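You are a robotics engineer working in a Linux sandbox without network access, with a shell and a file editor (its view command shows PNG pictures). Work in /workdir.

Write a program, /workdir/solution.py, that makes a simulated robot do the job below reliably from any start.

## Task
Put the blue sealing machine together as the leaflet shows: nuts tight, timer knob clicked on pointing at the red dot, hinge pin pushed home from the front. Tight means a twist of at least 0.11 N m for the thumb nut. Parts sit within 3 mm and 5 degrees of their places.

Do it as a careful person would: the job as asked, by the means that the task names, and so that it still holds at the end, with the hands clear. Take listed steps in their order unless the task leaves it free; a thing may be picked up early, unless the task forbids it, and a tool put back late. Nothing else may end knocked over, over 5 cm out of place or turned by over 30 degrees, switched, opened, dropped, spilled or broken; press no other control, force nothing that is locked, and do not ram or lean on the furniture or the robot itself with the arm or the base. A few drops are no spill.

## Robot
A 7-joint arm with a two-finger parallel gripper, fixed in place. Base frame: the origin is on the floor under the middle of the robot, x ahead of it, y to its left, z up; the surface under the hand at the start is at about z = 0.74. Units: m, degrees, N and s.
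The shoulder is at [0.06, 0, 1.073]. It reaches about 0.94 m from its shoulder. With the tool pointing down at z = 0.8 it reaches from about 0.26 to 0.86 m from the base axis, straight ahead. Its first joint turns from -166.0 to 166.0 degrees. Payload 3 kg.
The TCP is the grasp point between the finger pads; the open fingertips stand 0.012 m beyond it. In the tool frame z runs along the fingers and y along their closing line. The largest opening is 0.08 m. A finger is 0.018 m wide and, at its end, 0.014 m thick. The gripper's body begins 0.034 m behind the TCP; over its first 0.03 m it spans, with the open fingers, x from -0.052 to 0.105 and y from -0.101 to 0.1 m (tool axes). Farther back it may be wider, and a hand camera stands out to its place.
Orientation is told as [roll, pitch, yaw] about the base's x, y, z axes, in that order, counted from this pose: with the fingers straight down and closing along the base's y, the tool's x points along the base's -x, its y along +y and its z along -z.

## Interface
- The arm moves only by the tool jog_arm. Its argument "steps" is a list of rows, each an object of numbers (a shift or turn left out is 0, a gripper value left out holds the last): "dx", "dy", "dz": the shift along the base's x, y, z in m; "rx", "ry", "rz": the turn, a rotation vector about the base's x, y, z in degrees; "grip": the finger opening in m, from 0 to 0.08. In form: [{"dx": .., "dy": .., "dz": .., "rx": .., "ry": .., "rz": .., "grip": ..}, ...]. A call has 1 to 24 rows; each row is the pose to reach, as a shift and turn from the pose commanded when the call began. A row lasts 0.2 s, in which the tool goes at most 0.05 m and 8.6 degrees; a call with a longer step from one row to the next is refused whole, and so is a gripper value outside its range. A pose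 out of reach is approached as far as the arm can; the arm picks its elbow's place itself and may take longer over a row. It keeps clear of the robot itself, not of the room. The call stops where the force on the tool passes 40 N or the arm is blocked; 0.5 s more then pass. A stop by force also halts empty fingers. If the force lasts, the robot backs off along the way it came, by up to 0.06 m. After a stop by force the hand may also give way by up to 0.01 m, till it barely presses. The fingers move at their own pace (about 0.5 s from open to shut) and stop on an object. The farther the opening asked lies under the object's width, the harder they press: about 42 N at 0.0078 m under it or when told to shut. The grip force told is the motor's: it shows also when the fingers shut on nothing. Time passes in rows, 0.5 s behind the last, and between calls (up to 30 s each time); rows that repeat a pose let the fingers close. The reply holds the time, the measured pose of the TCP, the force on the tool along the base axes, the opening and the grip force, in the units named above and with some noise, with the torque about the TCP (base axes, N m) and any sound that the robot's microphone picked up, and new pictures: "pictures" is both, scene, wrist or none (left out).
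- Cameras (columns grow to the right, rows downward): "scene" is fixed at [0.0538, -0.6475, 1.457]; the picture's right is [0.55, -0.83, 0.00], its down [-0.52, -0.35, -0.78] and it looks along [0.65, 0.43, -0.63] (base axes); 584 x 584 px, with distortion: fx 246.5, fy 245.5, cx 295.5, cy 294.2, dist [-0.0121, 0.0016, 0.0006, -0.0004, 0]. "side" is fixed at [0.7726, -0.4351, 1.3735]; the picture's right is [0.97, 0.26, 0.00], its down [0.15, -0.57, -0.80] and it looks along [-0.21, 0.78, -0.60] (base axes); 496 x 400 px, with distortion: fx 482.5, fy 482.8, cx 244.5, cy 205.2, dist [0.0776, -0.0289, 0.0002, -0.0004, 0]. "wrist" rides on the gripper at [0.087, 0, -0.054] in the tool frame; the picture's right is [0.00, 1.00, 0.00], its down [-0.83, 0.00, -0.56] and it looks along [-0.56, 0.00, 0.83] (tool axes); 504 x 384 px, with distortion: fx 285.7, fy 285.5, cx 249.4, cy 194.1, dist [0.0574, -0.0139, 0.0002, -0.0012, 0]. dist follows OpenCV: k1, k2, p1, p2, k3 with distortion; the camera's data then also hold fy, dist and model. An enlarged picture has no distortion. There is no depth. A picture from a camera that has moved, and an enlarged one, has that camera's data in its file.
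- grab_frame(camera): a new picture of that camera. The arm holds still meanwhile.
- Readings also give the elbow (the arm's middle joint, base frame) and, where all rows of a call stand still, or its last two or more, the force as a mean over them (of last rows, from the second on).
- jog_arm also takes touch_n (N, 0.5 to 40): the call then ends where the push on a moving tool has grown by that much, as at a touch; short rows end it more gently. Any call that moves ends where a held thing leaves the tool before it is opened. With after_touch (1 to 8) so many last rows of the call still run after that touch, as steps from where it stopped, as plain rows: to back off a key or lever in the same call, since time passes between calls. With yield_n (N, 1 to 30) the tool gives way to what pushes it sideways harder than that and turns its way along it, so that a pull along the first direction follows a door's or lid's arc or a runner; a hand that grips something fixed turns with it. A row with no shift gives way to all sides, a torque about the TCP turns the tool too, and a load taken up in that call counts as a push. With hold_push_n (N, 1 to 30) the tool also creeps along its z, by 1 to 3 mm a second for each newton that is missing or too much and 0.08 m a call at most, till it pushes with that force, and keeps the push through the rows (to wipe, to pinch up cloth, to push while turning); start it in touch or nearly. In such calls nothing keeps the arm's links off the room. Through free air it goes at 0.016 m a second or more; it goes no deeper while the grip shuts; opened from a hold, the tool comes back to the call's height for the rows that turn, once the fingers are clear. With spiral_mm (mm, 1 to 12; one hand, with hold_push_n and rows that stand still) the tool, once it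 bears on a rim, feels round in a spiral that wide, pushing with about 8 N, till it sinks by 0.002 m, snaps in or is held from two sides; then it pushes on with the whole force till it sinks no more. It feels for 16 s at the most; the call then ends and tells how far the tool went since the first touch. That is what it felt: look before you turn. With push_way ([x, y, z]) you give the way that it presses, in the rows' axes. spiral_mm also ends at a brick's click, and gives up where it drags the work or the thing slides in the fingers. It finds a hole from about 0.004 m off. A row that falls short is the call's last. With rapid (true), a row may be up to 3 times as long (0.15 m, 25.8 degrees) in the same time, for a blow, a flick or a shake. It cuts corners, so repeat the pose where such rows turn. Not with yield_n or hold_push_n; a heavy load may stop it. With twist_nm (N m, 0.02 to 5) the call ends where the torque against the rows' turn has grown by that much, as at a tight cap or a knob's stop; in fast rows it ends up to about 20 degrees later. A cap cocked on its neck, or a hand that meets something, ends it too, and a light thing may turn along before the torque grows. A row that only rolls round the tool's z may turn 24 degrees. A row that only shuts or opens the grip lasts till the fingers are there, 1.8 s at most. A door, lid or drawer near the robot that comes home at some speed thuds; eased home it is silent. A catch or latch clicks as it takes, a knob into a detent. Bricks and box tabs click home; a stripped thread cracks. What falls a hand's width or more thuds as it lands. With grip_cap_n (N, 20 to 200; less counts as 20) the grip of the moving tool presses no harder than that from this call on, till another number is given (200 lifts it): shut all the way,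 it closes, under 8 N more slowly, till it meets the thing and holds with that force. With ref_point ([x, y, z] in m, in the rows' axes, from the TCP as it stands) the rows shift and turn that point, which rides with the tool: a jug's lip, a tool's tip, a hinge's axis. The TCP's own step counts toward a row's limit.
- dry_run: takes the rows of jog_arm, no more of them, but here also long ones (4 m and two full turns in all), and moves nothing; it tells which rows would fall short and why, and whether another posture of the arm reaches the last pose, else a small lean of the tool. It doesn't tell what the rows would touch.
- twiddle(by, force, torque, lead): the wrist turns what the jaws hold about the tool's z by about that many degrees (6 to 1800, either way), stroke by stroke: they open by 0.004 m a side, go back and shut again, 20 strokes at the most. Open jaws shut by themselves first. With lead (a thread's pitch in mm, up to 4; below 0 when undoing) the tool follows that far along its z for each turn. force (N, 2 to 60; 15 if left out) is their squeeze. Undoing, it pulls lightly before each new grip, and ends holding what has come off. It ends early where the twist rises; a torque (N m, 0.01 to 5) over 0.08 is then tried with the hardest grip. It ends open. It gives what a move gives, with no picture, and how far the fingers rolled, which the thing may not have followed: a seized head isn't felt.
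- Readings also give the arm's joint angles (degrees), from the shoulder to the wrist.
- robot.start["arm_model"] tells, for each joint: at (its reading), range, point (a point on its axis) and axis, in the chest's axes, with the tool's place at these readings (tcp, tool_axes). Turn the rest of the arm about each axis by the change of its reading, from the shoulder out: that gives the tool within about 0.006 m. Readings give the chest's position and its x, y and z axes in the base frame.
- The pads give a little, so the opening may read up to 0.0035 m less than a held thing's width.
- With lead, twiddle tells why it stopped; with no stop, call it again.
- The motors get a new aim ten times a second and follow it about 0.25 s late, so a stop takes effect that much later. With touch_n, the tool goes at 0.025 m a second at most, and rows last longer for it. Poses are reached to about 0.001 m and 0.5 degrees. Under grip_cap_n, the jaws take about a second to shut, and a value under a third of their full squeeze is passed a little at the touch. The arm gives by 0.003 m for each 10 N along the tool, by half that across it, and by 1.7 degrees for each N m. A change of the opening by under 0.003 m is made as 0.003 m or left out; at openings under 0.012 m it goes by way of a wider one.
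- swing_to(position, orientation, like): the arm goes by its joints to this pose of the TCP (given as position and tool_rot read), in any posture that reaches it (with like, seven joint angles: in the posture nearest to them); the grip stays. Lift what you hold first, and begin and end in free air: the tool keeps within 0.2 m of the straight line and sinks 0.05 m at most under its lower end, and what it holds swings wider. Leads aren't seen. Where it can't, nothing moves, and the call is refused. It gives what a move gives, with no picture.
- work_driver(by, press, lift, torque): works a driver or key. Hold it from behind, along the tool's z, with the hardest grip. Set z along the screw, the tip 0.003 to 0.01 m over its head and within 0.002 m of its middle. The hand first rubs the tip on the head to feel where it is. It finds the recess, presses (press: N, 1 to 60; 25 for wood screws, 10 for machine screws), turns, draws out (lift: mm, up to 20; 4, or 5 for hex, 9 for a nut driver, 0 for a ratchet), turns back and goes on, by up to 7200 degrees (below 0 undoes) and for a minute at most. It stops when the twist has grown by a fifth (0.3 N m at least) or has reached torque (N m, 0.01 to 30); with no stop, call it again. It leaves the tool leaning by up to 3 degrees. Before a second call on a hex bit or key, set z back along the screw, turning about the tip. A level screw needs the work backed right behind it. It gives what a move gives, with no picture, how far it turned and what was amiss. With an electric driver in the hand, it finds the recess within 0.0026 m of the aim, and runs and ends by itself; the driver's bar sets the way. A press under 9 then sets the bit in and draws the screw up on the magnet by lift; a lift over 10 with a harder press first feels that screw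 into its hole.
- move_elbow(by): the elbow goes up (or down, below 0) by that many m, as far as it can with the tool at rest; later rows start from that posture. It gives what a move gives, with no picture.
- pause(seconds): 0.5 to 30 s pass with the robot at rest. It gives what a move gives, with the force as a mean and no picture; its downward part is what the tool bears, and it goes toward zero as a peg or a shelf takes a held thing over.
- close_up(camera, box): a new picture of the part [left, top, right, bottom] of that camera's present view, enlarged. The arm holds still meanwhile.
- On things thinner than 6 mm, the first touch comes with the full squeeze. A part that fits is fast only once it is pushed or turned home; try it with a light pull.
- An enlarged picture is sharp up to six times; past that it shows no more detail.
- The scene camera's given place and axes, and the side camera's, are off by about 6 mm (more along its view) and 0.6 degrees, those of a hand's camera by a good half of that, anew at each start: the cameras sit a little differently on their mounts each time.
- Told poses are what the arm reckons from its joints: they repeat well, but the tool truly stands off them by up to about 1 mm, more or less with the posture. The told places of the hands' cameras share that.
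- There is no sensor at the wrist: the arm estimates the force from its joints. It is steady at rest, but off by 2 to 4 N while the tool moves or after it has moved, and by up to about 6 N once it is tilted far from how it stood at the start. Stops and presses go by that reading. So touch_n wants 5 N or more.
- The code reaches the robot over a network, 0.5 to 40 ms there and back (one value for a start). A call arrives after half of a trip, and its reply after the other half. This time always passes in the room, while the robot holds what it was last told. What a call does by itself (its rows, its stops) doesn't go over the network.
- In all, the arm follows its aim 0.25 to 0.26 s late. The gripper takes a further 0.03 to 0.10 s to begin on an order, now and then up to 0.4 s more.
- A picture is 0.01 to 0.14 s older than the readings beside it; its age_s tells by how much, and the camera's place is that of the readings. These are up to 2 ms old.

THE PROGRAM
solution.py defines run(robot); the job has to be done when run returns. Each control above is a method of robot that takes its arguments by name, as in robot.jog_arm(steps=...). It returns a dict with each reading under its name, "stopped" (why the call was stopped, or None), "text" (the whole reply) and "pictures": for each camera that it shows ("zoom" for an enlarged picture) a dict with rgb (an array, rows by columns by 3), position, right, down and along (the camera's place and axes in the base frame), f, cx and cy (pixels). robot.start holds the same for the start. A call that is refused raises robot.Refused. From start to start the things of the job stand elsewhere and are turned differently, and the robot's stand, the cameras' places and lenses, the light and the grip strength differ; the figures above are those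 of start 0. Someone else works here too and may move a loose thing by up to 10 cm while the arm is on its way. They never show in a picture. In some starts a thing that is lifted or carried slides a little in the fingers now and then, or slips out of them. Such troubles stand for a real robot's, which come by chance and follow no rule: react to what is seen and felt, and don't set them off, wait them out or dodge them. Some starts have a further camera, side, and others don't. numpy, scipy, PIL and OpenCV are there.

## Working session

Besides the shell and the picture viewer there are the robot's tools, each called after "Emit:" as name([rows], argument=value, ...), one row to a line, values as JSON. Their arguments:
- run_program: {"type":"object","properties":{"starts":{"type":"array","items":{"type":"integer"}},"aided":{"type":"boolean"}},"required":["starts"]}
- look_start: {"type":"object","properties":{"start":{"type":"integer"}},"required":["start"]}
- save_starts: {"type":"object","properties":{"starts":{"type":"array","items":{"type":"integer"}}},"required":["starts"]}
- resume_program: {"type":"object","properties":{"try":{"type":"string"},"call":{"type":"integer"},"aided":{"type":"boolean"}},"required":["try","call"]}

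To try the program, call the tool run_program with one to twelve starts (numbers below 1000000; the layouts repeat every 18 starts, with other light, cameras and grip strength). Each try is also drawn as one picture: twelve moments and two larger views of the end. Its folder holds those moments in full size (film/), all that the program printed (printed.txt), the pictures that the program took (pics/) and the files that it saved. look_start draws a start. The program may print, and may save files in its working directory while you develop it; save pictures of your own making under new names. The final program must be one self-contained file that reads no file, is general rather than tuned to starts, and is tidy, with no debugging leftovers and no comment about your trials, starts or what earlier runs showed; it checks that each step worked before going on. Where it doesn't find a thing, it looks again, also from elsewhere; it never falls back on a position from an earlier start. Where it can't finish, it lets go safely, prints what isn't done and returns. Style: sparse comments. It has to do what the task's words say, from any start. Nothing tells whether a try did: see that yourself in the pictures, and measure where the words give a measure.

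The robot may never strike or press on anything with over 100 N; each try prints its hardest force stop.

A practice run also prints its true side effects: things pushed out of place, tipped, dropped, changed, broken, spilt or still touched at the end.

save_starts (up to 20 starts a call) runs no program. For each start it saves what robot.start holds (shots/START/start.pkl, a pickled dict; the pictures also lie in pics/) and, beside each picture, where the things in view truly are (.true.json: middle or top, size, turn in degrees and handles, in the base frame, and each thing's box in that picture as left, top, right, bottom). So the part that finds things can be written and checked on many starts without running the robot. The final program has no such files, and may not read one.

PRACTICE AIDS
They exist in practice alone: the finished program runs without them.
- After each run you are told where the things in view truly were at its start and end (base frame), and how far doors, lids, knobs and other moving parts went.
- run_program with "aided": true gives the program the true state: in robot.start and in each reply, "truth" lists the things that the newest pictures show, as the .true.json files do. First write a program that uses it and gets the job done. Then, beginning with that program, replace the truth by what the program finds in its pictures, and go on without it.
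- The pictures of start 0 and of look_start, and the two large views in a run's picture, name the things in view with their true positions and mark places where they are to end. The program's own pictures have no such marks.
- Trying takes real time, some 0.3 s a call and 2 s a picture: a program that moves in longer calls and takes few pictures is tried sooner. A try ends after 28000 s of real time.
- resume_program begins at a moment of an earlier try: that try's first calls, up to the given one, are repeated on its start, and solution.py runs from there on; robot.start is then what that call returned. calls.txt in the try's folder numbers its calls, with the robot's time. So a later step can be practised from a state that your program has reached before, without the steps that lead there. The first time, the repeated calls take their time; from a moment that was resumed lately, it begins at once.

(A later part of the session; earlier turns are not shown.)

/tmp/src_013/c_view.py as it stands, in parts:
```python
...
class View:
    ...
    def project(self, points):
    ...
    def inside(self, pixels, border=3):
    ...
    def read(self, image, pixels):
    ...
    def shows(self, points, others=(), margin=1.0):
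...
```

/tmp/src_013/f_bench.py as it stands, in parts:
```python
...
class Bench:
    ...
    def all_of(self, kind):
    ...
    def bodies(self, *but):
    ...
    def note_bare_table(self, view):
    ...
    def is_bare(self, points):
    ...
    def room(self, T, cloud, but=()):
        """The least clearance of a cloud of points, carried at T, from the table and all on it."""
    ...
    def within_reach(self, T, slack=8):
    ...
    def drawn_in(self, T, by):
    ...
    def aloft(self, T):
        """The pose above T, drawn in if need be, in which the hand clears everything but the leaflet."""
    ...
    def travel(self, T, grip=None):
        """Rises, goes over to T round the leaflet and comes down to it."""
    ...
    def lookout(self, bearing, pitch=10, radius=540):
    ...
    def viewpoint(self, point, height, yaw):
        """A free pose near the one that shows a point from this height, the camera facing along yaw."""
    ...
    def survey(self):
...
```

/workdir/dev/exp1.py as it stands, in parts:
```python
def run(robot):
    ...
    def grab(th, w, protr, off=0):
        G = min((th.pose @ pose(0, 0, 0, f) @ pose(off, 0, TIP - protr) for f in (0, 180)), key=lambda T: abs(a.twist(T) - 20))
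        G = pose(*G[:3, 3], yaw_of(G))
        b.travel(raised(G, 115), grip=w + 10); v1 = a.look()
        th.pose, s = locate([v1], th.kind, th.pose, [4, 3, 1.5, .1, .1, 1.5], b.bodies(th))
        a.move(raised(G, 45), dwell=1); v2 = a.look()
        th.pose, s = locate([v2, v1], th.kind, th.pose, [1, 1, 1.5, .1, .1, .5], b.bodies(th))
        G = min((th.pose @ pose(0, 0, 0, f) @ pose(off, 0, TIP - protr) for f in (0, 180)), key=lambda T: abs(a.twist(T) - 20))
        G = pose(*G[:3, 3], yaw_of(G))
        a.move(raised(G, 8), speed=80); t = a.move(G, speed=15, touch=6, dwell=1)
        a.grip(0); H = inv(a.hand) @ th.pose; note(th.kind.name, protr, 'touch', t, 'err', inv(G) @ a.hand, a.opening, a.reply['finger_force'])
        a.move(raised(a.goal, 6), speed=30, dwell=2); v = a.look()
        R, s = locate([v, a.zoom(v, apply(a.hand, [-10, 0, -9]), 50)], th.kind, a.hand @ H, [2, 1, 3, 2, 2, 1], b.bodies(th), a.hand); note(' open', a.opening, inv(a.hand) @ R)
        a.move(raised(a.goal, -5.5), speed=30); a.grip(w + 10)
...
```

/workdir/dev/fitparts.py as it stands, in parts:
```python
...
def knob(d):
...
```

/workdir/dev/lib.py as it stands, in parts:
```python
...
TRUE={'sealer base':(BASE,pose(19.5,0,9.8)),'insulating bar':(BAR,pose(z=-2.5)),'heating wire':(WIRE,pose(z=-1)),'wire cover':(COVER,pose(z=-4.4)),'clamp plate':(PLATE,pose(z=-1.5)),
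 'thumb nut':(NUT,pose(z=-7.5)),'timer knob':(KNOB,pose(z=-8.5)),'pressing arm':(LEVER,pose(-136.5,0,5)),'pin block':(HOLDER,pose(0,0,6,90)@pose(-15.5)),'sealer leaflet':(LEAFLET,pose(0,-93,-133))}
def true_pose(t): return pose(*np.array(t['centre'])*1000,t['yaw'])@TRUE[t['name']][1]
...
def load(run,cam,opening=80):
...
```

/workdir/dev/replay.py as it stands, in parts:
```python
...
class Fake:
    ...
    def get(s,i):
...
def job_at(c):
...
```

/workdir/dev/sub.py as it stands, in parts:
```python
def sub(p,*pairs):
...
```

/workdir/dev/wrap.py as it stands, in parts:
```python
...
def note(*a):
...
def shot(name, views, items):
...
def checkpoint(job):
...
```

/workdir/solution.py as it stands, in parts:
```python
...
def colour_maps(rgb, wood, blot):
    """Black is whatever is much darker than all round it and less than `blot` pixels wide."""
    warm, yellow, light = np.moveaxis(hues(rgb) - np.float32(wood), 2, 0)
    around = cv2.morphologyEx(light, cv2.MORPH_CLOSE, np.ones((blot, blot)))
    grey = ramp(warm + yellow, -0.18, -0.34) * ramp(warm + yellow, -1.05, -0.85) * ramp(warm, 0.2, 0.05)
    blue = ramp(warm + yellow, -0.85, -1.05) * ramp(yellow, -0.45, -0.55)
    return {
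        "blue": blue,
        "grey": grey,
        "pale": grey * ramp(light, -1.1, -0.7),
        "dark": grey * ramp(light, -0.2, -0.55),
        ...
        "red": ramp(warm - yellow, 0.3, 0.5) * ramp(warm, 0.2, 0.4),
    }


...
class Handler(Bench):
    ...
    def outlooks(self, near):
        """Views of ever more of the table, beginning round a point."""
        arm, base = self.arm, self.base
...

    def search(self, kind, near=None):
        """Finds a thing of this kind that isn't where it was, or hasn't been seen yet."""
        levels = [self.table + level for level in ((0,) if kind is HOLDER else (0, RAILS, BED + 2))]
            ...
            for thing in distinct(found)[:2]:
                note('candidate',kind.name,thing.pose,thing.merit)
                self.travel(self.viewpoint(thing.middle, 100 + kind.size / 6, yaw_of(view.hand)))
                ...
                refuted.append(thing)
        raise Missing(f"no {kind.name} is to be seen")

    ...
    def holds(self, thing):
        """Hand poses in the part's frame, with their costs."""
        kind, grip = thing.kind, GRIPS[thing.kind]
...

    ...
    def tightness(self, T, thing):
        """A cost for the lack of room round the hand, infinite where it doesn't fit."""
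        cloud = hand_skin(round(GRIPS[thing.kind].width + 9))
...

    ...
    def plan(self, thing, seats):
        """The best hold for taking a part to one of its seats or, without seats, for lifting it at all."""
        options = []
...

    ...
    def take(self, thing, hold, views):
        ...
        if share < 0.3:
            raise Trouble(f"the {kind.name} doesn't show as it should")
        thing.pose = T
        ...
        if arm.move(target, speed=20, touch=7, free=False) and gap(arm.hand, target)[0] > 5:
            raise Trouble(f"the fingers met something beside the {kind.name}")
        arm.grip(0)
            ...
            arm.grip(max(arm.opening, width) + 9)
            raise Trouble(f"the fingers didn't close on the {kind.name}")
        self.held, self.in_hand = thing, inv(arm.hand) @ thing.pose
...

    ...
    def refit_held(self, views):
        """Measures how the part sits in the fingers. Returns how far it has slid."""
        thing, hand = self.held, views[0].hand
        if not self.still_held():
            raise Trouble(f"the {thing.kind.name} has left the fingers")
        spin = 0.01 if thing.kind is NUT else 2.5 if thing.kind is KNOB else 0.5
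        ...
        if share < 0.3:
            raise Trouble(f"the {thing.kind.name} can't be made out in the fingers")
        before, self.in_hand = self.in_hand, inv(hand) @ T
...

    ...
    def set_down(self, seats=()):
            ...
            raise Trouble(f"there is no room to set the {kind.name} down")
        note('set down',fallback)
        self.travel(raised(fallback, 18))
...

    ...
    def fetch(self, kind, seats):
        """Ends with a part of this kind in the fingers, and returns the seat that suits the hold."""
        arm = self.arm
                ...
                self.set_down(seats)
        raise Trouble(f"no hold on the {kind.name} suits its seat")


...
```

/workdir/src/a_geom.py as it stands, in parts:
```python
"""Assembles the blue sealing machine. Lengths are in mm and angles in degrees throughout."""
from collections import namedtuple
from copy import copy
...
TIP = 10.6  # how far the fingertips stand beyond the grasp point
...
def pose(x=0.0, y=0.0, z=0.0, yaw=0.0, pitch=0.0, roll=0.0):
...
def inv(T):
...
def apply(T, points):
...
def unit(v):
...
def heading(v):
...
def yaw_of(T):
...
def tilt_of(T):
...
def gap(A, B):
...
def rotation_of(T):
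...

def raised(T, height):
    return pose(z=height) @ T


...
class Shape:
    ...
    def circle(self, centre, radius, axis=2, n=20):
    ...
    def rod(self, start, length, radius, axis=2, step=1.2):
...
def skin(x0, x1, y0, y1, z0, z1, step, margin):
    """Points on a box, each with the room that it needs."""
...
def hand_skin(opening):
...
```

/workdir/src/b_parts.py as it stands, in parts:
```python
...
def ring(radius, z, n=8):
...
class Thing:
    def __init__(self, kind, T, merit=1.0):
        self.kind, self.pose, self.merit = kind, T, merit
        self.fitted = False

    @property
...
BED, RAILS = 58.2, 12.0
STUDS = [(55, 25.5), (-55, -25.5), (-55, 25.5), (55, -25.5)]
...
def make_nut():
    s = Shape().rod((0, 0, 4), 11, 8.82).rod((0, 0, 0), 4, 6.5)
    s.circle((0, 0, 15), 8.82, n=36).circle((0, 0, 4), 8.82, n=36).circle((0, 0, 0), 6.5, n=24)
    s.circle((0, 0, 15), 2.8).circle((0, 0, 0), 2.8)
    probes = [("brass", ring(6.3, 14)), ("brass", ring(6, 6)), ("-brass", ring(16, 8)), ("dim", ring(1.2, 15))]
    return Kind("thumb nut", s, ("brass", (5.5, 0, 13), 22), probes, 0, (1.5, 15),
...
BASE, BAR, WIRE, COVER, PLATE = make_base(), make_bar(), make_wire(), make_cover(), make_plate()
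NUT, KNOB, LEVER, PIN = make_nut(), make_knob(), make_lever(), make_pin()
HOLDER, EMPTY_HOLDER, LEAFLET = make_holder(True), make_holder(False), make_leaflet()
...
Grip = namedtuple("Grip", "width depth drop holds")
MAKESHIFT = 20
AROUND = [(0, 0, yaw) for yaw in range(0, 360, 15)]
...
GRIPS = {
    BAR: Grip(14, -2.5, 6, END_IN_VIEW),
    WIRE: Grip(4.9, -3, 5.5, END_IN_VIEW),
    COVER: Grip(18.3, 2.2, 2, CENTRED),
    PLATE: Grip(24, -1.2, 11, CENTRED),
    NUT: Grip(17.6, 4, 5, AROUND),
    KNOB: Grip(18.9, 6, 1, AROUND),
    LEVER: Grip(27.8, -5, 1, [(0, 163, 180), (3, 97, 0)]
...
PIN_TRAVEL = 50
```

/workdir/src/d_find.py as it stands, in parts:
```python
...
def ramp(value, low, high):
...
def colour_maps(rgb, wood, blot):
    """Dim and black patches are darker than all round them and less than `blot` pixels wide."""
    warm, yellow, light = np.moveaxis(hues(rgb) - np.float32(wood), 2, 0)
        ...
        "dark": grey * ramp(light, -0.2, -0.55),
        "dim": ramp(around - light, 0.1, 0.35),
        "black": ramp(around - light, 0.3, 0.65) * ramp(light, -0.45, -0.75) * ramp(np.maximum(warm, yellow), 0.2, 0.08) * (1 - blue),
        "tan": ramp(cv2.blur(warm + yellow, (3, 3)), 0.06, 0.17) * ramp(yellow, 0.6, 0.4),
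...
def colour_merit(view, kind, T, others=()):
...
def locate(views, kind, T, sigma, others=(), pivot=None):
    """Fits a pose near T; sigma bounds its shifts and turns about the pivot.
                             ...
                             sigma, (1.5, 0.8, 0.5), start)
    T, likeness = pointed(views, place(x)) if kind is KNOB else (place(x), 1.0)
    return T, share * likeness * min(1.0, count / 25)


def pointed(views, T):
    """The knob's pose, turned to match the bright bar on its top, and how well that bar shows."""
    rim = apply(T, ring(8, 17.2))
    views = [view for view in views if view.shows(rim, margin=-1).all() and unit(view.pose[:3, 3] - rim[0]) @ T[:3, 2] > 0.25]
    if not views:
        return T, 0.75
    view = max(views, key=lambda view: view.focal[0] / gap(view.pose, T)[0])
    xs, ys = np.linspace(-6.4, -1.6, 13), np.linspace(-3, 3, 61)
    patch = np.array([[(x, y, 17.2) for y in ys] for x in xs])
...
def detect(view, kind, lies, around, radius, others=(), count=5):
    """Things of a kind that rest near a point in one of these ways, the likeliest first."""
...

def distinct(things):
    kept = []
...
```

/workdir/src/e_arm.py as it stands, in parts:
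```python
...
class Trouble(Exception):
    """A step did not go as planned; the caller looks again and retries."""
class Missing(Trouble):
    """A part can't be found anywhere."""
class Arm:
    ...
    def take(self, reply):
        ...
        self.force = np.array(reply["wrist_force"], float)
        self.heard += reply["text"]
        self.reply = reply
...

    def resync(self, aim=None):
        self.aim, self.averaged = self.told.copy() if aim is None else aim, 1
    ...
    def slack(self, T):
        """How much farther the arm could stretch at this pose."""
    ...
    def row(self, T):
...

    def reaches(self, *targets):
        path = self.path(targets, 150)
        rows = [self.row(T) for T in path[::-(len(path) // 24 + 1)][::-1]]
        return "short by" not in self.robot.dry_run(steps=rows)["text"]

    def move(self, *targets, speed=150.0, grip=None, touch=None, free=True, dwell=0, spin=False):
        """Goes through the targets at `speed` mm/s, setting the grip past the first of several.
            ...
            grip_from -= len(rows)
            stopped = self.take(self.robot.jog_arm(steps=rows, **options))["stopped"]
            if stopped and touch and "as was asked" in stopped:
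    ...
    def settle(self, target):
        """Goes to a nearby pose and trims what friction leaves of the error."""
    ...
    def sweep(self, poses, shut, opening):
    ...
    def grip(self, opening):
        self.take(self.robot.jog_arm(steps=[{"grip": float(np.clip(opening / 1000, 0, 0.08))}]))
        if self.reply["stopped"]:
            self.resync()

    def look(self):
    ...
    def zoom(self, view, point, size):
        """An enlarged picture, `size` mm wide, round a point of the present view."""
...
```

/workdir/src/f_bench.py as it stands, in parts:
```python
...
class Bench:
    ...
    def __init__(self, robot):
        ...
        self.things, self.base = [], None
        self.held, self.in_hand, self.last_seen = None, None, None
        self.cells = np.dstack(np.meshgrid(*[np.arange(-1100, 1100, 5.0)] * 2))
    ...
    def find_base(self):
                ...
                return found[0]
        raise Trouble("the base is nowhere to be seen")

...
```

View /workdir/pics/m.png

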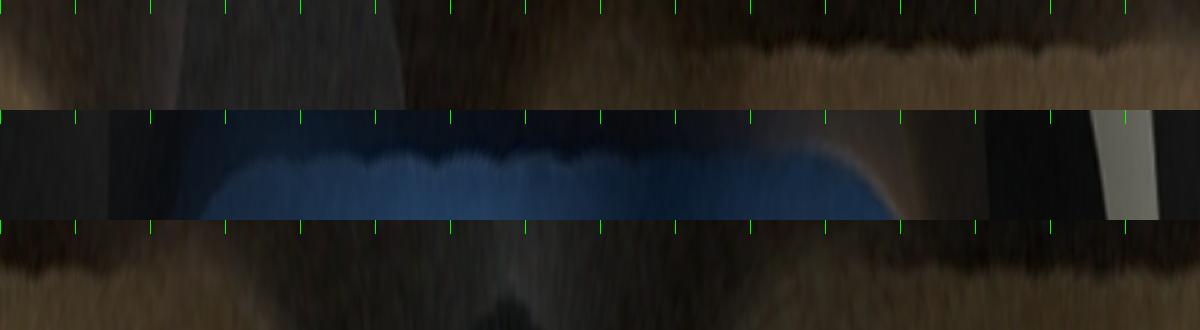

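```bash
cd /workdir && python - <<'E'
exec(open('dev/sub.py').read())
sub('b_parts.py','.rod((0, 0, 0), 4, 6.5)','.rod((0, 0, 0), 4, 5.9)','.circle((0, 0, 0), 6.5, n=24)','.circle((0, 0, 0), 5.9, n=24)',
', ("dim", ring(1.2, 15))]',']','KNOB: Grip(18.9, 6, 1, AROUND)','KNOB: Grip(18.9, 6, 1, [(0, 0, yaw) for yaw in np.arange(11.25, 360, 22.5)])')
sub('d_find.py','''        "dim": ramp(around - light, 0.1, 0.35),
''','','"""Dim and black patches are darker than all round them and less than `blot` pixels wide."""','"""Black is whatever is much darker than all round it and less than `blot` pixels wide."""',
'''    T, likeness = pointed(views, place(x)) if kind is KNOB else (place(x), 1.0)
''','''    T = place(x)
    T, likeness = pointed(views, T) if kind is KNOB else (T, bored(views, T) if kind is NUT else 1.0)
''','''def pointed(views, T):
    """The knob's pose, turned to match the bright bar on its top, and how well that bar shows."""
    rim = apply(T, ring(8, 17.2))
    views = [view for view in views if view.shows(rim, margin=-1).all() and unit(view.pose[:3, 3] - rim[0]) @ T[:3, 2] > 0.25]
    if not views:
        return T, 0.75
    view = max(views, key=lambda view: view.focal[0] / gap(view.pose, T)[0])
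''','''def sharpest(views, face, radius):
    """The view that best shows a round face, if any does."""
    views = [view for view in views if view.shows(apply(face, ring(radius, 0)), margin=-1).all()
             and unit(apply(inv(face), view.pose[:3, 3]))[2] > 0.25]
    return max(views, key=lambda view: view.focal[0] / gap(view.pose, face)[0], default=None)


def bored(views, T):
    """How well the nut's dark bore shows where it should."""
    for face in T @ pose(z=15), T @ pose(roll=180):
        view = sharpest(views, face, 4)
        if view:
            inner, outer = (view.read(view.tone, view.project(apply(face, ring(r, 0, 16)))).mean(1) for r in (1.9, 3.9))
            return 0.55 + 0.45 * ramp(np.mean(outer > inner + 0.06), 0.6, 0.95)
    return 0.8


def pointed(views, T):
    """The knob's pose, turned to match the bright bar on its top, and how well that bar shows."""
    view = sharpest(views, T @ pose(z=17), 8)
    if not view:
        return T, 0.75
''')
sub('e_arm.py','''            stopped = self.take(self.robot.jog_arm(steps=rows, **options))["stopped"]''','''            stopped = self.jog(rows, **options)''',
'''        self.take(self.robot.jog_arm(steps=[{"grip": float(np.clip(opening / 1000, 0, 0.08))}]))
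        if self.reply["stopped"]:
''','''        if self.jog([{"grip": float(np.clip(opening / 1000, 0, 0.08))}]):
''','''    def reaches(self, *targets):
        path = self.path(targets, 150)
        rows = [self.row(T) for T in path[::-(len(path) // 24 + 1)][::-1]]
        return "short by" not in self.robot.dry_run(steps=rows)["text"]
''','''    def jog(self, rows, **options):
        try:
            return self.take(self.robot.jog_arm(steps=rows, **options))["stopped"]
        except self.robot.Refused as refusal:
            raise Trouble(str(refusal)) from refusal
''')
sub('f_bench.py','self.held, self.in_hand, self.last_seen = None, None, None','self.held, self.in_hand = None, None')
E
cat > src/g_handle.py <<'E'


# ---------------------------------------------------------------- keeping sight of things

class Watcher(Bench):
    """Keeps the record of things true to what the camera shows."""

    def __init__(self, robot):
        super().__init__(robot)
        self.last_seen = {}

    def loose(self, kind):
        return [thing for thing in self.all_of(kind) if not thing.fitted]

    def lose(self, thing, near):
        self.things.remove(thing)
        self.held, self.last_seen[thing.kind] = None, near

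    def views_of(self, *points, size=50):
        view = self.arm.look()
        return [view] + [self.arm.zoom(view, point, size) for point in points if view.inside(view.project(point))]

    def refit_base(self, views, doubt=1.5):
        base = self.base
        pivot = pose(*self.arm.hand[:2, 3], base.pose[2, 3], yaw_of(base.pose))
        T, share = locate(views, BASE, base.pose, [doubt, doubt, 1, 0.15, 0.15, doubt / 3], self.bodies(base), pivot)
        if share > 0.45:
            self.move_base(T)
        return share > 0.45

    def move_base(self, T):
        change = T @ inv(self.base.pose)
        for thing in self.things:
            if thing.fitted or thing is self.base:
                thing.pose = change @ thing.pose

    def recover_base(self):
        for height, twist in ((150, 0), (230, 40), (230, -40), (180, 100)):
            self.travel(self.viewpoint(self.base.middle, height, self.arm.bearing(self.base.middle) + twist))
            view = self.arm.look()
            if self.refit_base([view], 5):
                return
            found = detect(view, BASE, [pose(z=self.table + BED)], self.base.middle, 160)
            if found and found[0].merit > 0.3:
                return self.move_base(found[0].pose)
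        raise Trouble("the base is nowhere to be seen")

    def close_view(self, thing, view):
        return self.arm.zoom(view, thing.middle, 70 + thing.kind.size) if thing.kind.size < 80 else view

    def look_at(self, thing, yaw):
        self.travel(self.viewpoint(thing.middle, 110 + max(0.0, thing.kind.size - 170) * 0.6, yaw), grip=80)
        view = self.arm.look()
        self.note_bare_table(view)
        return self.close_view(thing, view)

    def confirm(self, thing, yaw):
        """Checks from above that a thing still lies as noted. Returns the view that shows it."""
        kind = thing.kind
        if apply(inv(self.viewpoint(thing.middle, 110, yaw)), thing.middle)[0] < -25:
            yaw = self.arm.bearing(thing.middle)
        view = self.look_at(thing, yaw)
        found = detect(view, kind, [pose(z=thing.pose[2, 3]) @ rotation_of(thing.pose)], thing.middle, 22, self.bodies(thing), 2)
        note('confirm',kind.name,thing.pose,*[x for f in found[:1] for x in (f.pose,f.merit)]); shot('cf '+kind.name,[view],[f.body for f in found[:1]])
        if found and found[0].merit > 0.45 and tilt_of(thing.pose) < 3:
            thing.pose = found[0].pose
        elif self.merit_of([view], thing, [1, 1, 0.5, 0.3, 0.3, 0.5]) < 0.35 or not thing.studied:
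            self.lose(thing, thing.middle)
            return None
        return view

    def merit_of(self, views, thing, sigma):
        others = self.bodies(thing)
        thing.pose, share = locate(views, thing.kind, thing.pose, sigma, others)
        thing.merit = share * np.sqrt(np.mean([colour_merit(view, thing.kind, thing.pose, others) for view in views]))
        return thing.merit

    def study(self, thing):
        """Looks at a stray thing from two sides to learn how it lies. Returns it, if it is truly there."""
        kind, bearing, views, guesses = thing.kind, self.arm.bearing(thing.middle), [], []
        level = apply(thing.pose, kind.shape.points)[:, 2].min()
        level = self.table if level < self.table + 7 or kind in (LEVER, HOLDER) else level
        for twist in (-35, 55):
            views.append(self.look_at(thing, bearing + twist))
            guesses += [guess for lie in kind.lies
                        for guess in detect(views[-1], kind, [raised(lie, level)], thing.middle, 28, self.bodies(), 3)[:1]]
            thing = max(guesses, key=lambda guess: guess.merit, default=None)
            if thing is None or thing.merit < 0.15:
                return None
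        for guess in guesses:
            lean = (8, 2) if kind.size > 80 else (1.5, 1.5)
            self.merit_of(views, guess, [2, 2, 3, *lean, 4 if kind.size < 80 else 0.7])
        thing = max(guesses, key=lambda guess: guess.merit)
        note('study',kind.name,thing.pose,[round(float(g.merit),2) for g in guesses])
        thing.pose, thing.studied = squared(kind, thing.pose), True
        return thing if thing.merit > 0.45 else None

    def outlooks(self, near):
        """Views of ever more of the table, beginning round a point."""
        arm, base = self.arm, self.base
        places = [(near, 170, 0), (near, 270, 0), (near, 200, 100), (near, 200, 175), (near, 200, -80)]
        places = [] if near is None else places
        places += [(apply(base.pose, [x, 0, -BED]) + 70 * unit(base.middle - arm.shoulder), 210, twist)
                   for x, twist in ((90, 175), (90, 90), (-110, 175), (-110, -80))]
        for point, height, twist in places:
            self.travel(self.viewpoint([*point[:2], self.table], height, arm.bearing(point) + twist), grip=80)
            yield arm.look()
        for (pitch, radius), turn in product(((10, 620), (20, 420)), (-45, -20, 5, 30, 50)):
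            yield self.lookout(arm.bearing(base.middle) + turn, pitch, radius)

    def search(self, kind, near):
        """Finds a thing of this kind that isn't where it was, or hasn't been seen yet."""
        levels = [self.table + level for level in ((0,) if kind is HOLDER else (0, RAILS, BED + 2))]
        lies = [raised(lie, level) for level in levels for lie in kind.lies]
        refuted = []
        for view in self.outlooks(near):
            eye = view.pose
            ahead = eye[:3, 3] + eye[:3, 2] * (self.table - eye[2, 3]) / eye[2, 2]
            found = [thing for lie in lies
                     for thing in detect(view, kind, [lie], ahead, eye[2, 3] - self.table, self.bodies(), 4)
                     if thing.merit > (0.38 if kind.size < 80 else 0.25) and self.plausible(thing, refuted)]
            for candidate in distinct(found)[:2]:
                note('candidate',kind.name,candidate.pose,candidate.merit)
                thing = self.study(candidate)
                if thing and self.plausible(thing):
                    return self.things.append(thing)
                refuted.append(candidate)

    def plausible(self, thing, refuted=()):
        x, y, z = apply(inv(self.base.pose), thing.middle)
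        on_base = -172 < x < 132 and abs(y) < 44
        known = self.all_of(thing.kind) + list(refuted)
        return (on_base == (z > -5) and np.hypot(x, y) < 650
                and all(np.linalg.norm(thing.middle - other.middle) > 12 for other in known))

    def choose(self, kind):
        if kind in self.last_seen or not self.loose(kind):
            self.search(kind, self.last_seen.pop(kind, None))
        if not self.loose(kind):
            raise Missing(f"no {kind.name} is to be seen")
        return min(self.loose(kind), key=lambda thing: (not thing.studied, self.radius(thing.pose)))


# ---------------------------------------------------------------- taking and setting down

LEANS = ([(0, 0)] + [(sign * pitch, 0) for pitch in (6, 12, 17, 22, 27) for sign in (-1, 1)]
         + list(product((-27, -22, -15, 0, 15, 22, 27), (-14, -7, 7, 14))))
STEEPEST = (-24, 43)  # how far the hand can pitch with its fingertips at the table


def toppled(thing):
    return tilt_of(thing.pose) > 30


def cheapest(options):
    return min(options, key=lambda option: option[0], default=(np.inf, None))


class Handler(Watcher):
    """Takes parts in a hold that suits their seat, and watches them in the fingers."""

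    def holds(self, thing):
        """Hand poses in the part's frame, with their costs."""
        kind, grip = thing.kind, GRIPS[thing.kind]
        for (cost, x, yaw), (pitch, roll) in product(grip.holds, LEANS):
            if kind.size > 80:
                corner = 9.6 * abs(np.sin(np.radians(pitch))) * (1.0 if kind is COVER else 0.0)
                depth = grip.depth + corner - grip.width / 2 * abs(np.tan(np.radians(roll)))
                yield cost + abs(pitch) / 2 + (MAKESHIFT + abs(roll) if roll else 0), pose(x, 0, depth, yaw, pitch, roll) @ pose(z=TIP)
            elif not roll:
                yield cost + abs(pitch) / 2, pose(x, 0, grip.depth + 6, yaw, pitch) @ pose(z=TIP - 6)

    def righting_holds(self, thing):
        """Holds on a toppled nut or knob: the farther the hand can then pitch it upright, the better."""
        top = heading(thing.pose[:3, 2])
        ways = [(top, 1), (top + 180, 0)] if tilt_of(thing.pose) < 150 else product(range(0, 360, 20), (0, 1))
        for (yaw, end), pitch in product(ways, (*STEEPEST, -12, 0, 15, 30)):
            hand = pose(*thing.middle, yaw, pitch) @ pose(z=TIP - 6)
            yield MAKESHIFT + 70 - abs(STEEPEST[end] - pitch), inv(thing.pose) @ hand

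    def unhindered(self, thing, hold):
        """The hold, raised until the fingertips clear what the part lies on."""
        width, T = GRIPS[thing.kind].width, thing.pose @ hold
        tips = skin(-9.6, 9.6, width / 2, width / 2 + 19, -TIP, 2 - TIP, 4, 0)
        overlap = -self.room(T, np.vstack([tips, tips * [1, -1, 1, 1]]), [thing]) - 0.1
        return inv(thing.pose) @ raised(T, np.clip(overlap, 0, 3.6))

    def awkwardness(self, T):
        return abs(self.arm.twist(T) - 30) / 60 + max(0.0, 25 - self.arm.slack(T)) / 6 if self.within_reach(T) else np.inf

    def tightness(self, T, thing):
        """A cost for the lack of room round the hand, infinite where it doesn't fit."""
        cloud, but = hand_skin(round(GRIPS[thing.kind].width + 9)), [] if thing.kind is HOLDER else [thing]
        if self.room(raised(T, 0.8), cloud, but) < 0:
            return np.inf
        return max(0.0, 8 - self.room(T, cloud[cloud[:, 3] > 3], but)) / 3

    def effort(self, thing, place, hold):
        """The cost of holding a part at a place, and for the pin also at the other end of its travel."""
        total = 0.0
        for back in (0, PIN_TRAVEL) if thing.kind in (PIN, HOLDER) else (0,):
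            T = place @ pose(-back) @ hold
            total += self.awkwardness(T)
            total += self.tightness(T, thing) if total < np.inf else 0
        return total

    def best_seat(self, thing, hold, seats):
        places = [(self.base.pose @ raised(seat, GRIPS[thing.kind].drop), seat) for seat in seats]
        bounds = [self.awkwardness(place @ hold) + tilt_of(seat) for place, seat in places]
        best = np.inf, None
        for k in np.argsort(bounds):
            if bounds[k] < best[0]:
                place, seat = places[k]
                best = cheapest([best, (self.effort(thing, place, hold) + tilt_of(seat), seat)])
        return best

    def plan(self, thing, seats=()):
        """The best hold for taking a part to one of its seats or, without seats, for lifting it at all."""
        holds = self.holds(thing) if not toppled(thing) else self.righting_holds(thing) if thing.kind in (NUT, KNOB) else []
        options = [(cost + self.awkwardness(thing.pose @ hold), cost, hold) for cost, hold in holds if cost < MAKESHIFT or not seats]
        best = np.inf, None
        for bound, cost, hold in sorted(options, key=lambda option: option[0]):
            if bound < best[0]:
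                hold = self.unhindered(thing, hold)
                cost += self.effort(thing, thing.pose, hold)
                cost += self.best_seat(thing, hold, seats)[0] if seats and cost < best[0] else 0
                best = cheapest([best, (cost, hold)])
        return best[1]

    def take(self, thing, hold, view):
        arm, kind, width = self.arm, thing.kind, GRIPS[thing.kind].width
        self.travel(raised(thing.pose @ hold, 38), grip=width + 9)
        views = self.views_of(apply(thing.pose @ hold, [0, 0, -8]), size=60) + [view]
        sigma = [1.5, 1.5, 1.2, 0.5, 0.5, 1.0 if kind.fold or toppled(thing) else 0.01]
        T, share = locate(views, kind, thing.pose, sigma, self.bodies(thing))
        if share < 0.35:
            self.lose(thing, thing.middle)
            raise Trouble(f"the {kind.name} doesn't show as it should")
        T = T if kind.fold else untwisted(T, thing.pose) if toppled(thing) else T
        thing.pose = T
        target = T @ self.unhindered(thing, hold)
        arm.move(raised(target, 20), speed=100)
        if arm.move(target, speed=20, touch=7, free=False):
            if gap(arm.hand, target)[0] > 5:
                raise Trouble(f"the fingers met something beside the {kind.name}")
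            arm.move(raised(arm.goal, 0.3), free=False)
        arm.grip(0)
        note('take',kind.name,'hold',hold,'err',inv(target)@arm.hand,arm.opening,arm.reply['finger_force'],'slack',arm.slack(target))
        if abs(arm.opening + 1.2 - width) > 2.8:
            raise Trouble(f"the fingers didn't close on the {kind.name}")
        self.held, self.in_hand = thing, inv(arm.hand) @ thing.pose
        self.in_hand[1, 3] -= apply(self.in_hand, kind.middle)[1]
        if kind is HOLDER:
            self.held, thing.kind = Thing(PIN, thing.pose), EMPTY_HOLDER
            self.things.append(self.held)
            arm.move(pose(*-PIN_TRAVEL * thing.pose[:3, 0]) @ arm.goal, speed=30, free=False)
            note('drawn',arm.force)

    def still_held(self):
        return self.held is not None and self.arm.opening > 0.4 * GRIPS[self.held.kind].width

    def refit_held(self, views):
        """Measures how the part sits in the fingers. Returns how far it has slid."""
        thing, hand = self.held, views[0].hand
        if not self.still_held():
            raise Trouble(f"the {thing.kind.name} has left the fingers")
        spin, fits = 0.5 if thing.kind.fold else 0.01, []
        for sigma in ([0.8, 0.4, 0.6, 1, 1, spin], [4, 0.6, 3, 3, 7, 2 * spin], [9, 1, 5, 5, 16, 4 * spin]):
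            fits.append(locate(views, thing.kind, hand @ self.in_hand, sigma, self.bodies(thing), hand @ pose(z=-6)))
            if fits[-1][1] > 0.7:
                break
        T, share = max(fits, key=lambda fit: fit[1] + 0.08 * (fit is fits[0]))
        if share < 0.3:
            raise Trouble(f"the {thing.kind.name} can't be made out in the fingers")
        before, self.in_hand = self.in_hand, inv(hand) @ T
        return np.linalg.norm(apply(before - self.in_hand, thing.kind.shape.points), axis=1).max()

    def release(self, rise=45):
        thing = self.held
        thing.pose, self.held = self.arm.hand @ self.in_hand, None
        self.arm.grip(self.arm.opening + 8)
        if rise:
            self.arm.move(raised(self.arm.goal, rise), speed=90, dwell=1)
        return thing

    def free_places(self, kind):
        """Level poses on bare table within easy reach, the nearest first."""
        cells = self.cells[::5, ::5].reshape(-1, 2)
        radius = np.linalg.norm(cells - self.arm.shoulder[:2], axis=1)
        cells = cells[(radius > 400) & (radius < 700) & self.is_bare(cells)]
        half = max(kind.size / 2 + 8, 38)
        patch = skin(-half, half, -38, 38, 3, 3, 8, 0)[::2]
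        for cell in sorted(cells, key=lambda c: np.linalg.norm(c - self.arm.hand[:2, 3])):
            for turn in (0, 180, 45, -135, -45, 135, 90, -90):
                T = pose(*cell, self.table, self.arm.bearing(cell) + turn)
                if self.is_bare(apply(T, patch[:, :3])).all() and self.room(T, patch) > 2:
                    yield T

    def putting_poses(self, seats):
        """Hand poses that set the held part on bare table as near upright as can be, each with
        whether it could then be taken as is wanted."""
        thing, kind, hold = self.held, self.held.kind, inv(self.in_hand)
        pitch = min(range(STEEPEST[0], STEEPEST[1] + 1), key=lambda pitch: tilt_of(pose(pitch=pitch) @ self.in_hand))
        lean = pose(pitch=pitch) @ rotation_of(self.in_hand)
        if kind.fold or tilt_of(lean) < 8:
            lean = kind.lies[0]
        else:
            lean = raised(lean, 0.4 - apply(lean, kind.shape.points)[:, 2].min())
        for place in islice(self.free_places(kind), 600):
            thing.pose = place @ pose(*-apply(lean, kind.middle)[:2]) @ lean
            target = thing.pose @ self.unhindered(thing, hold)
            if self.within_reach(target, 25) and self.tightness(target, thing) < np.inf:
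                yield target, tilt_of(lean) > 8 or self.plan(thing, seats) is not None

    def set_down(self, seats=()):
        arm, thing, chosen = self.arm, self.held, None
        for target, handy in islice(self.putting_poses(seats), 40):
            chosen = target if handy or chosen is None else chosen
            if handy:
                break
        if chosen is None:
            raise Trouble(f"there is no room to set the {thing.kind.name} down")
        note('set down',chosen,chosen@self.in_hand)
        self.travel(raised(chosen, 18))
        arm.move(chosen, speed=15, touch=6, free=False)
        self.release()
        if tilt_of(thing.pose) > 8:
            self.lose(thing, thing.middle)
        else:
            thing.pose, thing.studied = pose(*thing.pose[:2, 3], self.table, yaw_of(thing.pose)) @ thing.kind.lies[0], True

    def fetch(self, kind, seats):
        """Ends with a part of this kind in the fingers, and returns the seat that suits the hold."""
        for _ in range(9):
            if self.held:
                cost, seat = self.best_seat(self.held, inv(self.in_hand), seats)
                if cost < np.inf and tilt_of(self.in_hand) < 32:
                    return seat
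                self.set_down(seats)
            thing = self.choose(HOLDER if kind is PIN and not self.all_of(EMPTY_HOLDER) else kind)
            hold = self.plan(thing, seats)
            view = self.confirm(thing, self.arm.bearing(thing.middle) if hold is None else yaw_of(thing.pose @ hold))
            if view is None:
                continue
            direct = self.plan(thing, seats)
            hold = self.plan(thing) if direct is None else direct
            if hold is None:
                self.lose(thing, thing.middle)
                raise Trouble(f"the {kind.name} can't be taken as it lies")
            self.take(thing, hold, view)
            if direct is None:
                self.set_down(seats)
        raise Trouble(f"no hold on the {kind.name} suits its seat")
E
cat > src/h_job.py <<'E'


# ---------------------------------------------------------------- the assembly

NUT_SEAT, NUT_TRAVEL, LEAD = 4.3, 5.0, 0.8


class Job(Handler):
    def __init__(self, robot):
        super().__init__(robot)

        def either_way(y, z):
            return [pose(0, y, z, yaw, 0, roll) for yaw in (0, 180) for roll in (0, -4, 4, -8, 8)]

        self.steps = [(BAR, self.lay, either_way(0, 0)), (WIRE, self.lay, either_way(0, 5)), (COVER, self.lay, either_way(0, 0))]
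        self.steps += [(PLATE, self.lay, either_way(y, 1.1)) for y in (25.5, -25.5)]
        self.steps += [(NUT, self.screw_on, [pose(x, y, NUT_SEAT, yaw) for yaw in range(0, 360, 15)]) for x, y in STUDS]
        self.steps += [(KNOB, self.click_on, [pose(111, -29, 0.5)]), (LEVER, self.lay, [pose(-145, 0, 28)]),
                       (PIN, self.push_in, [pose(-145, -20.6, 28, 90)])]
        self.begun = None  # a part that is on the machine but not yet fast

    def assemble(self):
        if self.base is None:
            self.survey()
        while self.steps:
            kind, fit, seats = self.steps[0]
            for attempt in range(8):
                try:
                    note('STEP',len(self.steps),kind.name); checkpoint(self)
                    if attempt:
                        self.regroup(seats, regrip=attempt % 2 == 0)
                    fit(kind, seats)
                    break
                except Trouble as trouble:
                    note('TROUBLE',trouble)
                    if attempt == 7 or isinstance(trouble, Missing):
                        raise
            self.steps.pop(0)
            self.begun = None

    def regroup(self, seats, regrip):
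        if self.held and not self.still_held():
            self.lose(self.held, self.arm.hand[:3, 3])
        if not self.held:
            self.arm.grip(self.arm.opening + 8)
        elif regrip:
            self.set_down(seats)

    def withdraw(self):
        self.regroup((), regrip=True)
        self.travel(self.drawn_in(raised(self.aloft(self.arm.goal), 60), 60), grip=80)

    def hand_for(self, seat):
        return self.base.pose @ seat @ inv(self.in_hand)

    def held_at(self, seat):
        return inv(self.base.pose @ seat) @ self.arm.hand @ self.in_hand

    def line_up(self, seat, mark):
        """Brings the held part to a pose on the base, watching both. mark is a point of the base to enlarge."""
        arm = self.arm
        aside = 55 * np.sign(apply(inv(self.base.pose), arm.shoulder)[1]) if self.held.kind is LEVER else 0
        self.travel(self.hand_for(pose(0, aside, 45) @ seat))
        above = self.views_of(apply(self.base.pose, mark))
        self.refit_held(above[:1])
        if not self.refit_base(above, 3):
            self.recover_base()
            self.travel(self.hand_for(raised(seat, 45)))
            above = []
        for lift in (4, 0, 0):
            target = self.hand_for(raised(seat, lift))
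            if not self.within_reach(target, 2) or self.tightness(target, self.held) == np.inf:
                raise Trouble(f"the {self.held.kind.name} has slid too far in the fingers")
            arm.move(target, speed=70, dwell=1)
            views = self.views_of(apply(self.base.pose, mark), apply(arm.hand, [-8, 0, -8]))
            slid = self.refit_held(views)
            self.refit_base(views + above)
            if slid < 2:
                break
        arm.settle(self.hand_for(seat))
        note('lined',self.held_at(seat),'slack',arm.slack(arm.hand))

    def misplacement(self, thing, seat, views):
        """Measures a part that has been let go. Returns how far it is from its seat, in mm and degrees."""
        kind = thing.kind
        thing.pose = self.base.pose @ seat
        self.refit_base(views)
        lean, place = 60 / (kind.size + 30), self.base.pose @ seat
        sigma = [1.5, 1.0, 1.5, 0.01 if kind is PIN else 1.0, lean, 2 * lean if kind.fold else 0.01]
        thing.pose, share = locate(views, kind, place, sigma, self.bodies(thing))
        note('INSPECT',kind.name,inv(place)@thing.pose,share)
        if share < 0.3:
            return np.inf, np.inf
        return np.linalg.norm(thing.middle - apply(place, kind.middle)), gap(thing.pose, place)[1]

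    def inspect(self, thing, seat):
        """Books a part as fitted if it is seen to sit in its place."""
        middle = apply(self.base.pose @ seat, thing.kind.middle)
        for twist in (None, 0, 70):
            if twist is not None:
                self.travel(self.viewpoint(middle, 60 + thing.kind.size / 4, self.arm.bearing(middle) + twist), grip=80)
            off, turned = self.misplacement(thing, seat, self.views_of(middle, size=40 + thing.kind.size))
            if off < 2.2 and turned < 3.5:
                thing.fitted = True
                return True
        return False

    def lay(self, kind, seats):
        arm, seat = self.arm, self.fetch(kind, seats)
        end = np.sign(apply(seat @ inv(self.in_hand), [-90, 0, 0])[0])
        mark = {PLATE: (55 * end, seat[1, 3], 15), COVER: (80 * end, 0, 12)}.get(kind, (95 * end, 0, 14))
        self.line_up(raised(seat, {COVER: 10, LEVER: 34}.get(kind, 17 - seat[2, 3])), mark)
        cloud, top = hand_skin(round(arm.opening + 8)), GRIPS[kind].drop
        drops = np.arange(0.2 + tilt_of(seat) / 4, top, 0.3)
        drop = next((z for z in drops if self.room(self.hand_for(raised(seat, z)), cloud) > 0.2), top)
        arm.move(self.hand_for(raised(seat, drop)), speed=10, touch=6, free=False)
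        self.refit_held(self.views_of())
        at = self.held_at(seat)
        note('lay',drop,at,arm.force,arm.reply['stopped'])
        if at[2, 3] > drop + 2 or tilt_of(at) > 3:
            raise Trouble(f"the {kind.name} doesn't go down")
        thing = self.release(70)
        if not self.inspect(thing, pose(*seat[:3, 3], yaw_of(seat))):
            self.lose(thing, thing.middle)
            raise Trouble(f"the {kind.name} doesn't sit in its place")

    # ------------------------------------------------------------ thumb nuts

    def start_nut(self, seats):
        arm, seat = self.arm, self.fetch(NUT, seats)
        self.line_up(raised(seat, 17 - NUT_SEAT), (*seat[:2, 3], 14))
        arm.move(self.hand_for(raised(seat, 2)), speed=7, touch=6, free=False)
        self.refit_held(self.views_of(apply(arm.hand, [0, 0, -10])))
        note('nut on',self.held_at(seat),arm.force)
        if self.held_at(seat)[2, 3] > NUT_TRAVEL + 2.5:
            raise Trouble("the thumb nut doesn't go on its stud")
        self.begun = self.release(rise=0)
        self.begun.fitted = True

    def nut_height(self, nut, seat):
        views = self.views_of(nut.middle)
        self.refit_base(views)
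        T, _ = locate(views, NUT, nut.pose, [0.15, 0.15, 2, 0.2, 0.2, 0.01], self.bodies(nut))
        height = (inv(self.base.pose @ seat) @ T)[2, 3]
        nut.pose = self.base.pose @ raised(seat, height)
        return height

    def stroke(self, nut, seat):
        """Hand poses 10 degrees apart that turn a nut clockwise, leaning only where room or reach is short."""
        longest, centre = [], apply(self.base.pose @ seat, [0, 0, 12.5])
        for lean in (0, -7, 7, -13, 13, -18, 18, -23, 23):
            run = []
            for twist in range(180, -91, -10):
                T = pose(z=abs(lean) / 6) @ pose(*centre, self.arm.bearing(centre) + twist, lean) @ pose(z=TIP - 6)
                run = run + [T] if self.within_reach(T, 6) and self.tightness(T, nut) < np.inf else []
                longest = max(longest, run, key=len)
            if len(longest) > 8:
                break
        if len(longest) < 5:
            raise Trouble("there is no room to turn the thumb nut")
        return longest[max(0, len(longest) - 18):][:17]

    def screw_on(self, kind, seats):
        if self.begun:
            self.travel(raised(self.stroke(self.begun, seats[0])[0], 25), grip=26)
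            self.refit_base(self.views_of(), 3)
        else:
            self.start_nut(seats)
        arm, nut, seat = self.arm, self.begun, seats[0]
        for count in range(12):
            height, stroke = self.nut_height(nut, seat), self.stroke(nut, seat)
            note('nut height',height,len(stroke),stroke[0])
            if height < -2.2:
                self.lose(nut, nut.middle)
                self.begun = None
                raise Trouble(f"the {kind.name} has not taken the thread")
            if count == 0 and min(gap(arm.hand, T)[1] for T in stroke) > 7:
                self.travel(raised(stroke[0], 22), grip=26)
                arm.move(stroke[0], speed=40)
            if height < 0.9 and self.tighten(stroke):
                break
            for _ in range(round(np.clip(36 * (height - 0.2) / LEAD, 16, 80) / (len(stroke) - 1))):
                arm.move(*self.way_back(stroke), spin=True)
                arm.sweep(stroke[::-2][::-1], 13, 26)
        else:
            raise Trouble(f"the {kind.name} doesn't come tight")
        arm.move(raised(arm.goal, 30), speed=90, dwell=1)
        if not self.inspect(nut, seat):
            raise Trouble(f"the {kind.name} doesn't sit in its place")

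    def way_back(self, stroke):
        nearest = np.argmin([gap(self.arm.hand, T)[1] for T in stroke])
        return stroke[:max(nearest, 1):2][::-1]

    def tighten(self, stroke):
        """Turns with the hardest grip. A tight nut stays behind, and its corners force the fingers apart."""
        arm, forced = self.arm, 0
        arm.move(*self.way_back(stroke), spin=True)
        arm.grip(0)
        narrowest = arm.opening
        log=[]
        for T in stroke[1:]:
            arm.move(T, free=False)
            log.append((round(arm.opening,1),arm.reply['torque'][2]))
            narrowest = min(narrowest, arm.opening)
            forced += arm.opening > narrowest + 0.55
            if forced == 2:
                break
        note('tighten',log,arm.reply['finger_force'],'crack' in arm.heard)
        arm.grip(26)
        return forced > 0

    # ------------------------------------------------------------ push fits

    def press_home(self, way, limit):
        """Pushes on by small steps until something snaps in, or the force reaches a limit."""
        arm, before = self.arm, self.arm.force
        for _ in range(24):
            note('press',arm.hand,arm.force)
            if arm.snapped() or (before - arm.force) @ way > limit:
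                break
            arm.move(pose(*0.8 * way) @ arm.goal, free=False)
        return arm.snapped()

    def click_on(self, kind, seats):
        arm = self.arm
        if not self.begun:
            seat = self.fetch(kind, seats)
            seat = seat @ pose(yaw=KNOB_TEST)
            self.line_up(raised(seat, 11.5), (111, -29, 10))
            arm.heard = ""
            arm.move(self.hand_for(raised(seat, 1.5)), speed=7, touch=6, free=False)
            self.refit_held(self.views_of(arm.hand[:3, 3], size=40))
            at = self.held_at(seat)
            note('knob at',at)
            if at[2, 3] < 4:
                arm.move(self.hand_for(raised(seat, 0.5)), speed=7, free=False)
            if at[2, 3] >= 4 or not self.press_home(-self.base.pose[:3, 2], 30):
                raise Trouble(f"the {kind.name} doesn't click on")
            self.begun = self.release(40)
            self.begun.fitted = True
        if not self.inspect(self.begun, seats[0]):
            self.set_pointer(self.begun, seats[0])
            raise Trouble(f"the {kind.name} doesn't point at the red dot")

    def set_pointer(self, knob, seat):
        arm, place = self.arm, self.base.pose @ seat
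        error = np.clip(yaw_of(inv(place) @ knob.pose), -15, 15)
        start = place @ pose(yaw=error) @ inv(self.in_hand)
        self.travel(raised(start, 22), grip=28)
        arm.move(start, speed=20, touch=7, free=False)
        arm.grip(14)
        arm.move(self.hand_for(seat), free=False, dwell=1)
        note('set pointer',error,arm.reply['torque'])
        arm.grip(28)
        arm.move(raised(arm.goal, 40), speed=90, dwell=1)

    def push_in(self, kind, seats):
        arm = self.arm
        seat = self.fetch(kind, seats)
        self.line_up(seat @ pose(1 - PIN_TRAVEL), seat[:3, 3])
        arm.heard = ""
        arm.move(self.hand_for(seat), speed=10, touch=6, free=False)
        for k in range(10):
            note('pin',self.held_at(seat),arm.force,arm.snapped(),arm.reply['stopped'])
            v=self.views_of(); self.refit_base(v); self.refit_held(v)
            if arm.snapped(): break
            arm.move(pose(*1.0 * (self.base.pose @ seat)[:3, 0]) @ arm.goal, speed=7, free=False)
        self.inspect(self.release(50), seat)


def run(robot):
    job = Job(robot)
    try:
        job.assemble()
    except Trouble as trouble:
        print(f"Gave up: {trouble}. Not fitted: {', '.join(kind.name for kind, _, _ in job.steps)}.")
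    try:
        job.withdraw()
    except Trouble as trouble:
        print(f"Could not withdraw: {trouble}.")
E
python - <<'E'
exec(open('/workdir/dev/sub.py').read())
sub('b_parts.py','        self.fitted = False\n','        self.fitted = self.studied = False\n')
sub('a_geom.py','''def raised(T, height):''','''def untwisted(T, like):
    """T, turned about its own z to come nearest to another pose."""
    return T @ pose(yaw=yaw_of(inv(T) @ like))


def raised(T, height):''')
sub('d_find.py','''def distinct(things):''','''def squared(kind, T):
    """The most nearly upright of the poses that look the same."""
    centre = pose(*kind.middle)
    rolls = range(0, 360, 1 if kind is PIN else 180 if kind in (BAR, PLATE) else 360)
    return min((T @ centre @ pose(roll=roll) @ inv(centre) for roll in rolls), key=tilt_of)


def distinct(things):''')
sub('e_arm.py','''    def resync(self''','''    def snapped(self):
        return bool(re.search(r"heard:.*(snap|click)", self.heard))

    def resync(self''','self.heard += reply["text"]','self.heard += reply["text"] + "\\n"')
sub('a_geom.py','from collections import','import re\nfrom collections import')
E
cat > dev/feas.py <<'E'
import sys
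RUN='015_start5'
exec(open('/workdir/dev/replay.py').read())
LAY=pickle.load(open('/workdir/dev/layouts.pkl','rb'))
for n in map(int,sys.argv[1:]):
    job=job_at(22); lay=LAY[n]; lay=list(lay.values()) if isinstance(lay,dict) else lay
    job.table=740; job.things=[Thing(TRUE[t['name']][0],true_pose(t)) for t in lay if t['name'] in TRUE]
    job.base=job.all_of(BASE)[0]; job.bare[:]=1
    for t in lay:
        if t['name'] not in TRUE:
            l=apply(inv(pose(*np.array(t['centre'])*1000,t['yaw'])),np.dstack([job.cells,0*job.bare])); s=np.array(t['size'])*500+15
            job.bare[(abs(l[...,0])<s[0])&(abs(l[...,1])<s[1])]=0
    out=[]
    for kind,fit,seats in job.steps:
        k=HOLDER if kind is PIN else kind
        if not job.loose(k): out.append(kind.name.split()[-1]+':?'); continue
        th=job.choose(k); hold=job.plan(th,seats); s=kind.name.split()[-1]+':'
        eul=lambda h:'p%d'%round(Rotation.from_matrix(h[:3,:3]).as_euler('xyz',degrees=True)[1])+('r%d'%round(Rotation.from_matrix(h[:3,:3]).as_euler('xyz',degrees=True)[0])).replace('r0','')
        if hold is None:
            hold=job.plan(th)
            if hold is None: out.append(s+'UNREACHABLE'); job.things.remove(th); continue
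            s+='stage(%s)'%eul(hold); job.held,job.in_hand=th,inv(hold)
            if k is HOLDER: th.kind=PIN
            ok=next((t for t,h in islice(job.putting_poses(seats),12) if h),None); job.held=None
            if ok is None: out.append(s+'NOSEAT'); job.things.remove(th); continue
            hold=job.plan(th,seats)
        c,seat=job.best_seat(th,hold,seats); th.pose=job.base.pose@pose(*seat[:3,3],yaw_of(seat)); th.fitted=True
        s+=eul(hold).replace('p0','')+('T%d'%round(tilt_of(seat)) if tilt_of(seat)>1 else '')
        if kind is NUT:
            try: st=job.stroke(th,seat); s+='/%d'%len(st)+eul(st[0]).replace('p0','')
            except Trouble: s+='/NOROOM'
        if kind is LEVER: s+='x%d'%hold[0,3]
        out.append(s)
    print(n,'' if job.all_of(LEAFLET) else 'noleaf',' '.join(o for o in out if not o.endswith((':',':/17'))),flush=True)
E
echo 'KNOB_TEST=0' > /tmp/x0.py; dev/mk.sh /tmp/x0.py; time (python dev/feas.py 0 1 2 3 4 5 6 7 8 & python dev/feas.py 9 10 11 12 13 14 15 16 17; wait)
```

```text
Traceback (most recent call last):
  File "/workdir/dev/feas.py", line 17, in <module>
    th=job.choose(k); hold=job.plan(th,seats); s=kind.name.split()[-1]+':'
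  File "/workdir/src/g_handle.py", line 137, in choose
    if kind in self.last_seen or not self.loose(kind):
       ^^^^^^^^^^^^^^^^^^^^^^
TypeError: argument of type 'NoneType' is not iterable
Traceback (most recent call last):
  File "/workdir/dev/feas.py", line 17, in <module>
    th=job.choose(k); hold=job.plan(th,seats); s=kind.name.split()[-1]+':'
  File "/workdir/src/g_handle.py", line 137, in choose
    if kind in self.last_seen or not self.loose(kind):
       ^^^^^^^^^^^^^^^^^^^^^^
TypeError: argument of type 'NoneType' is not iterable

real	0m0.619s
user	0m1.040s
sys	0m0.111s
```

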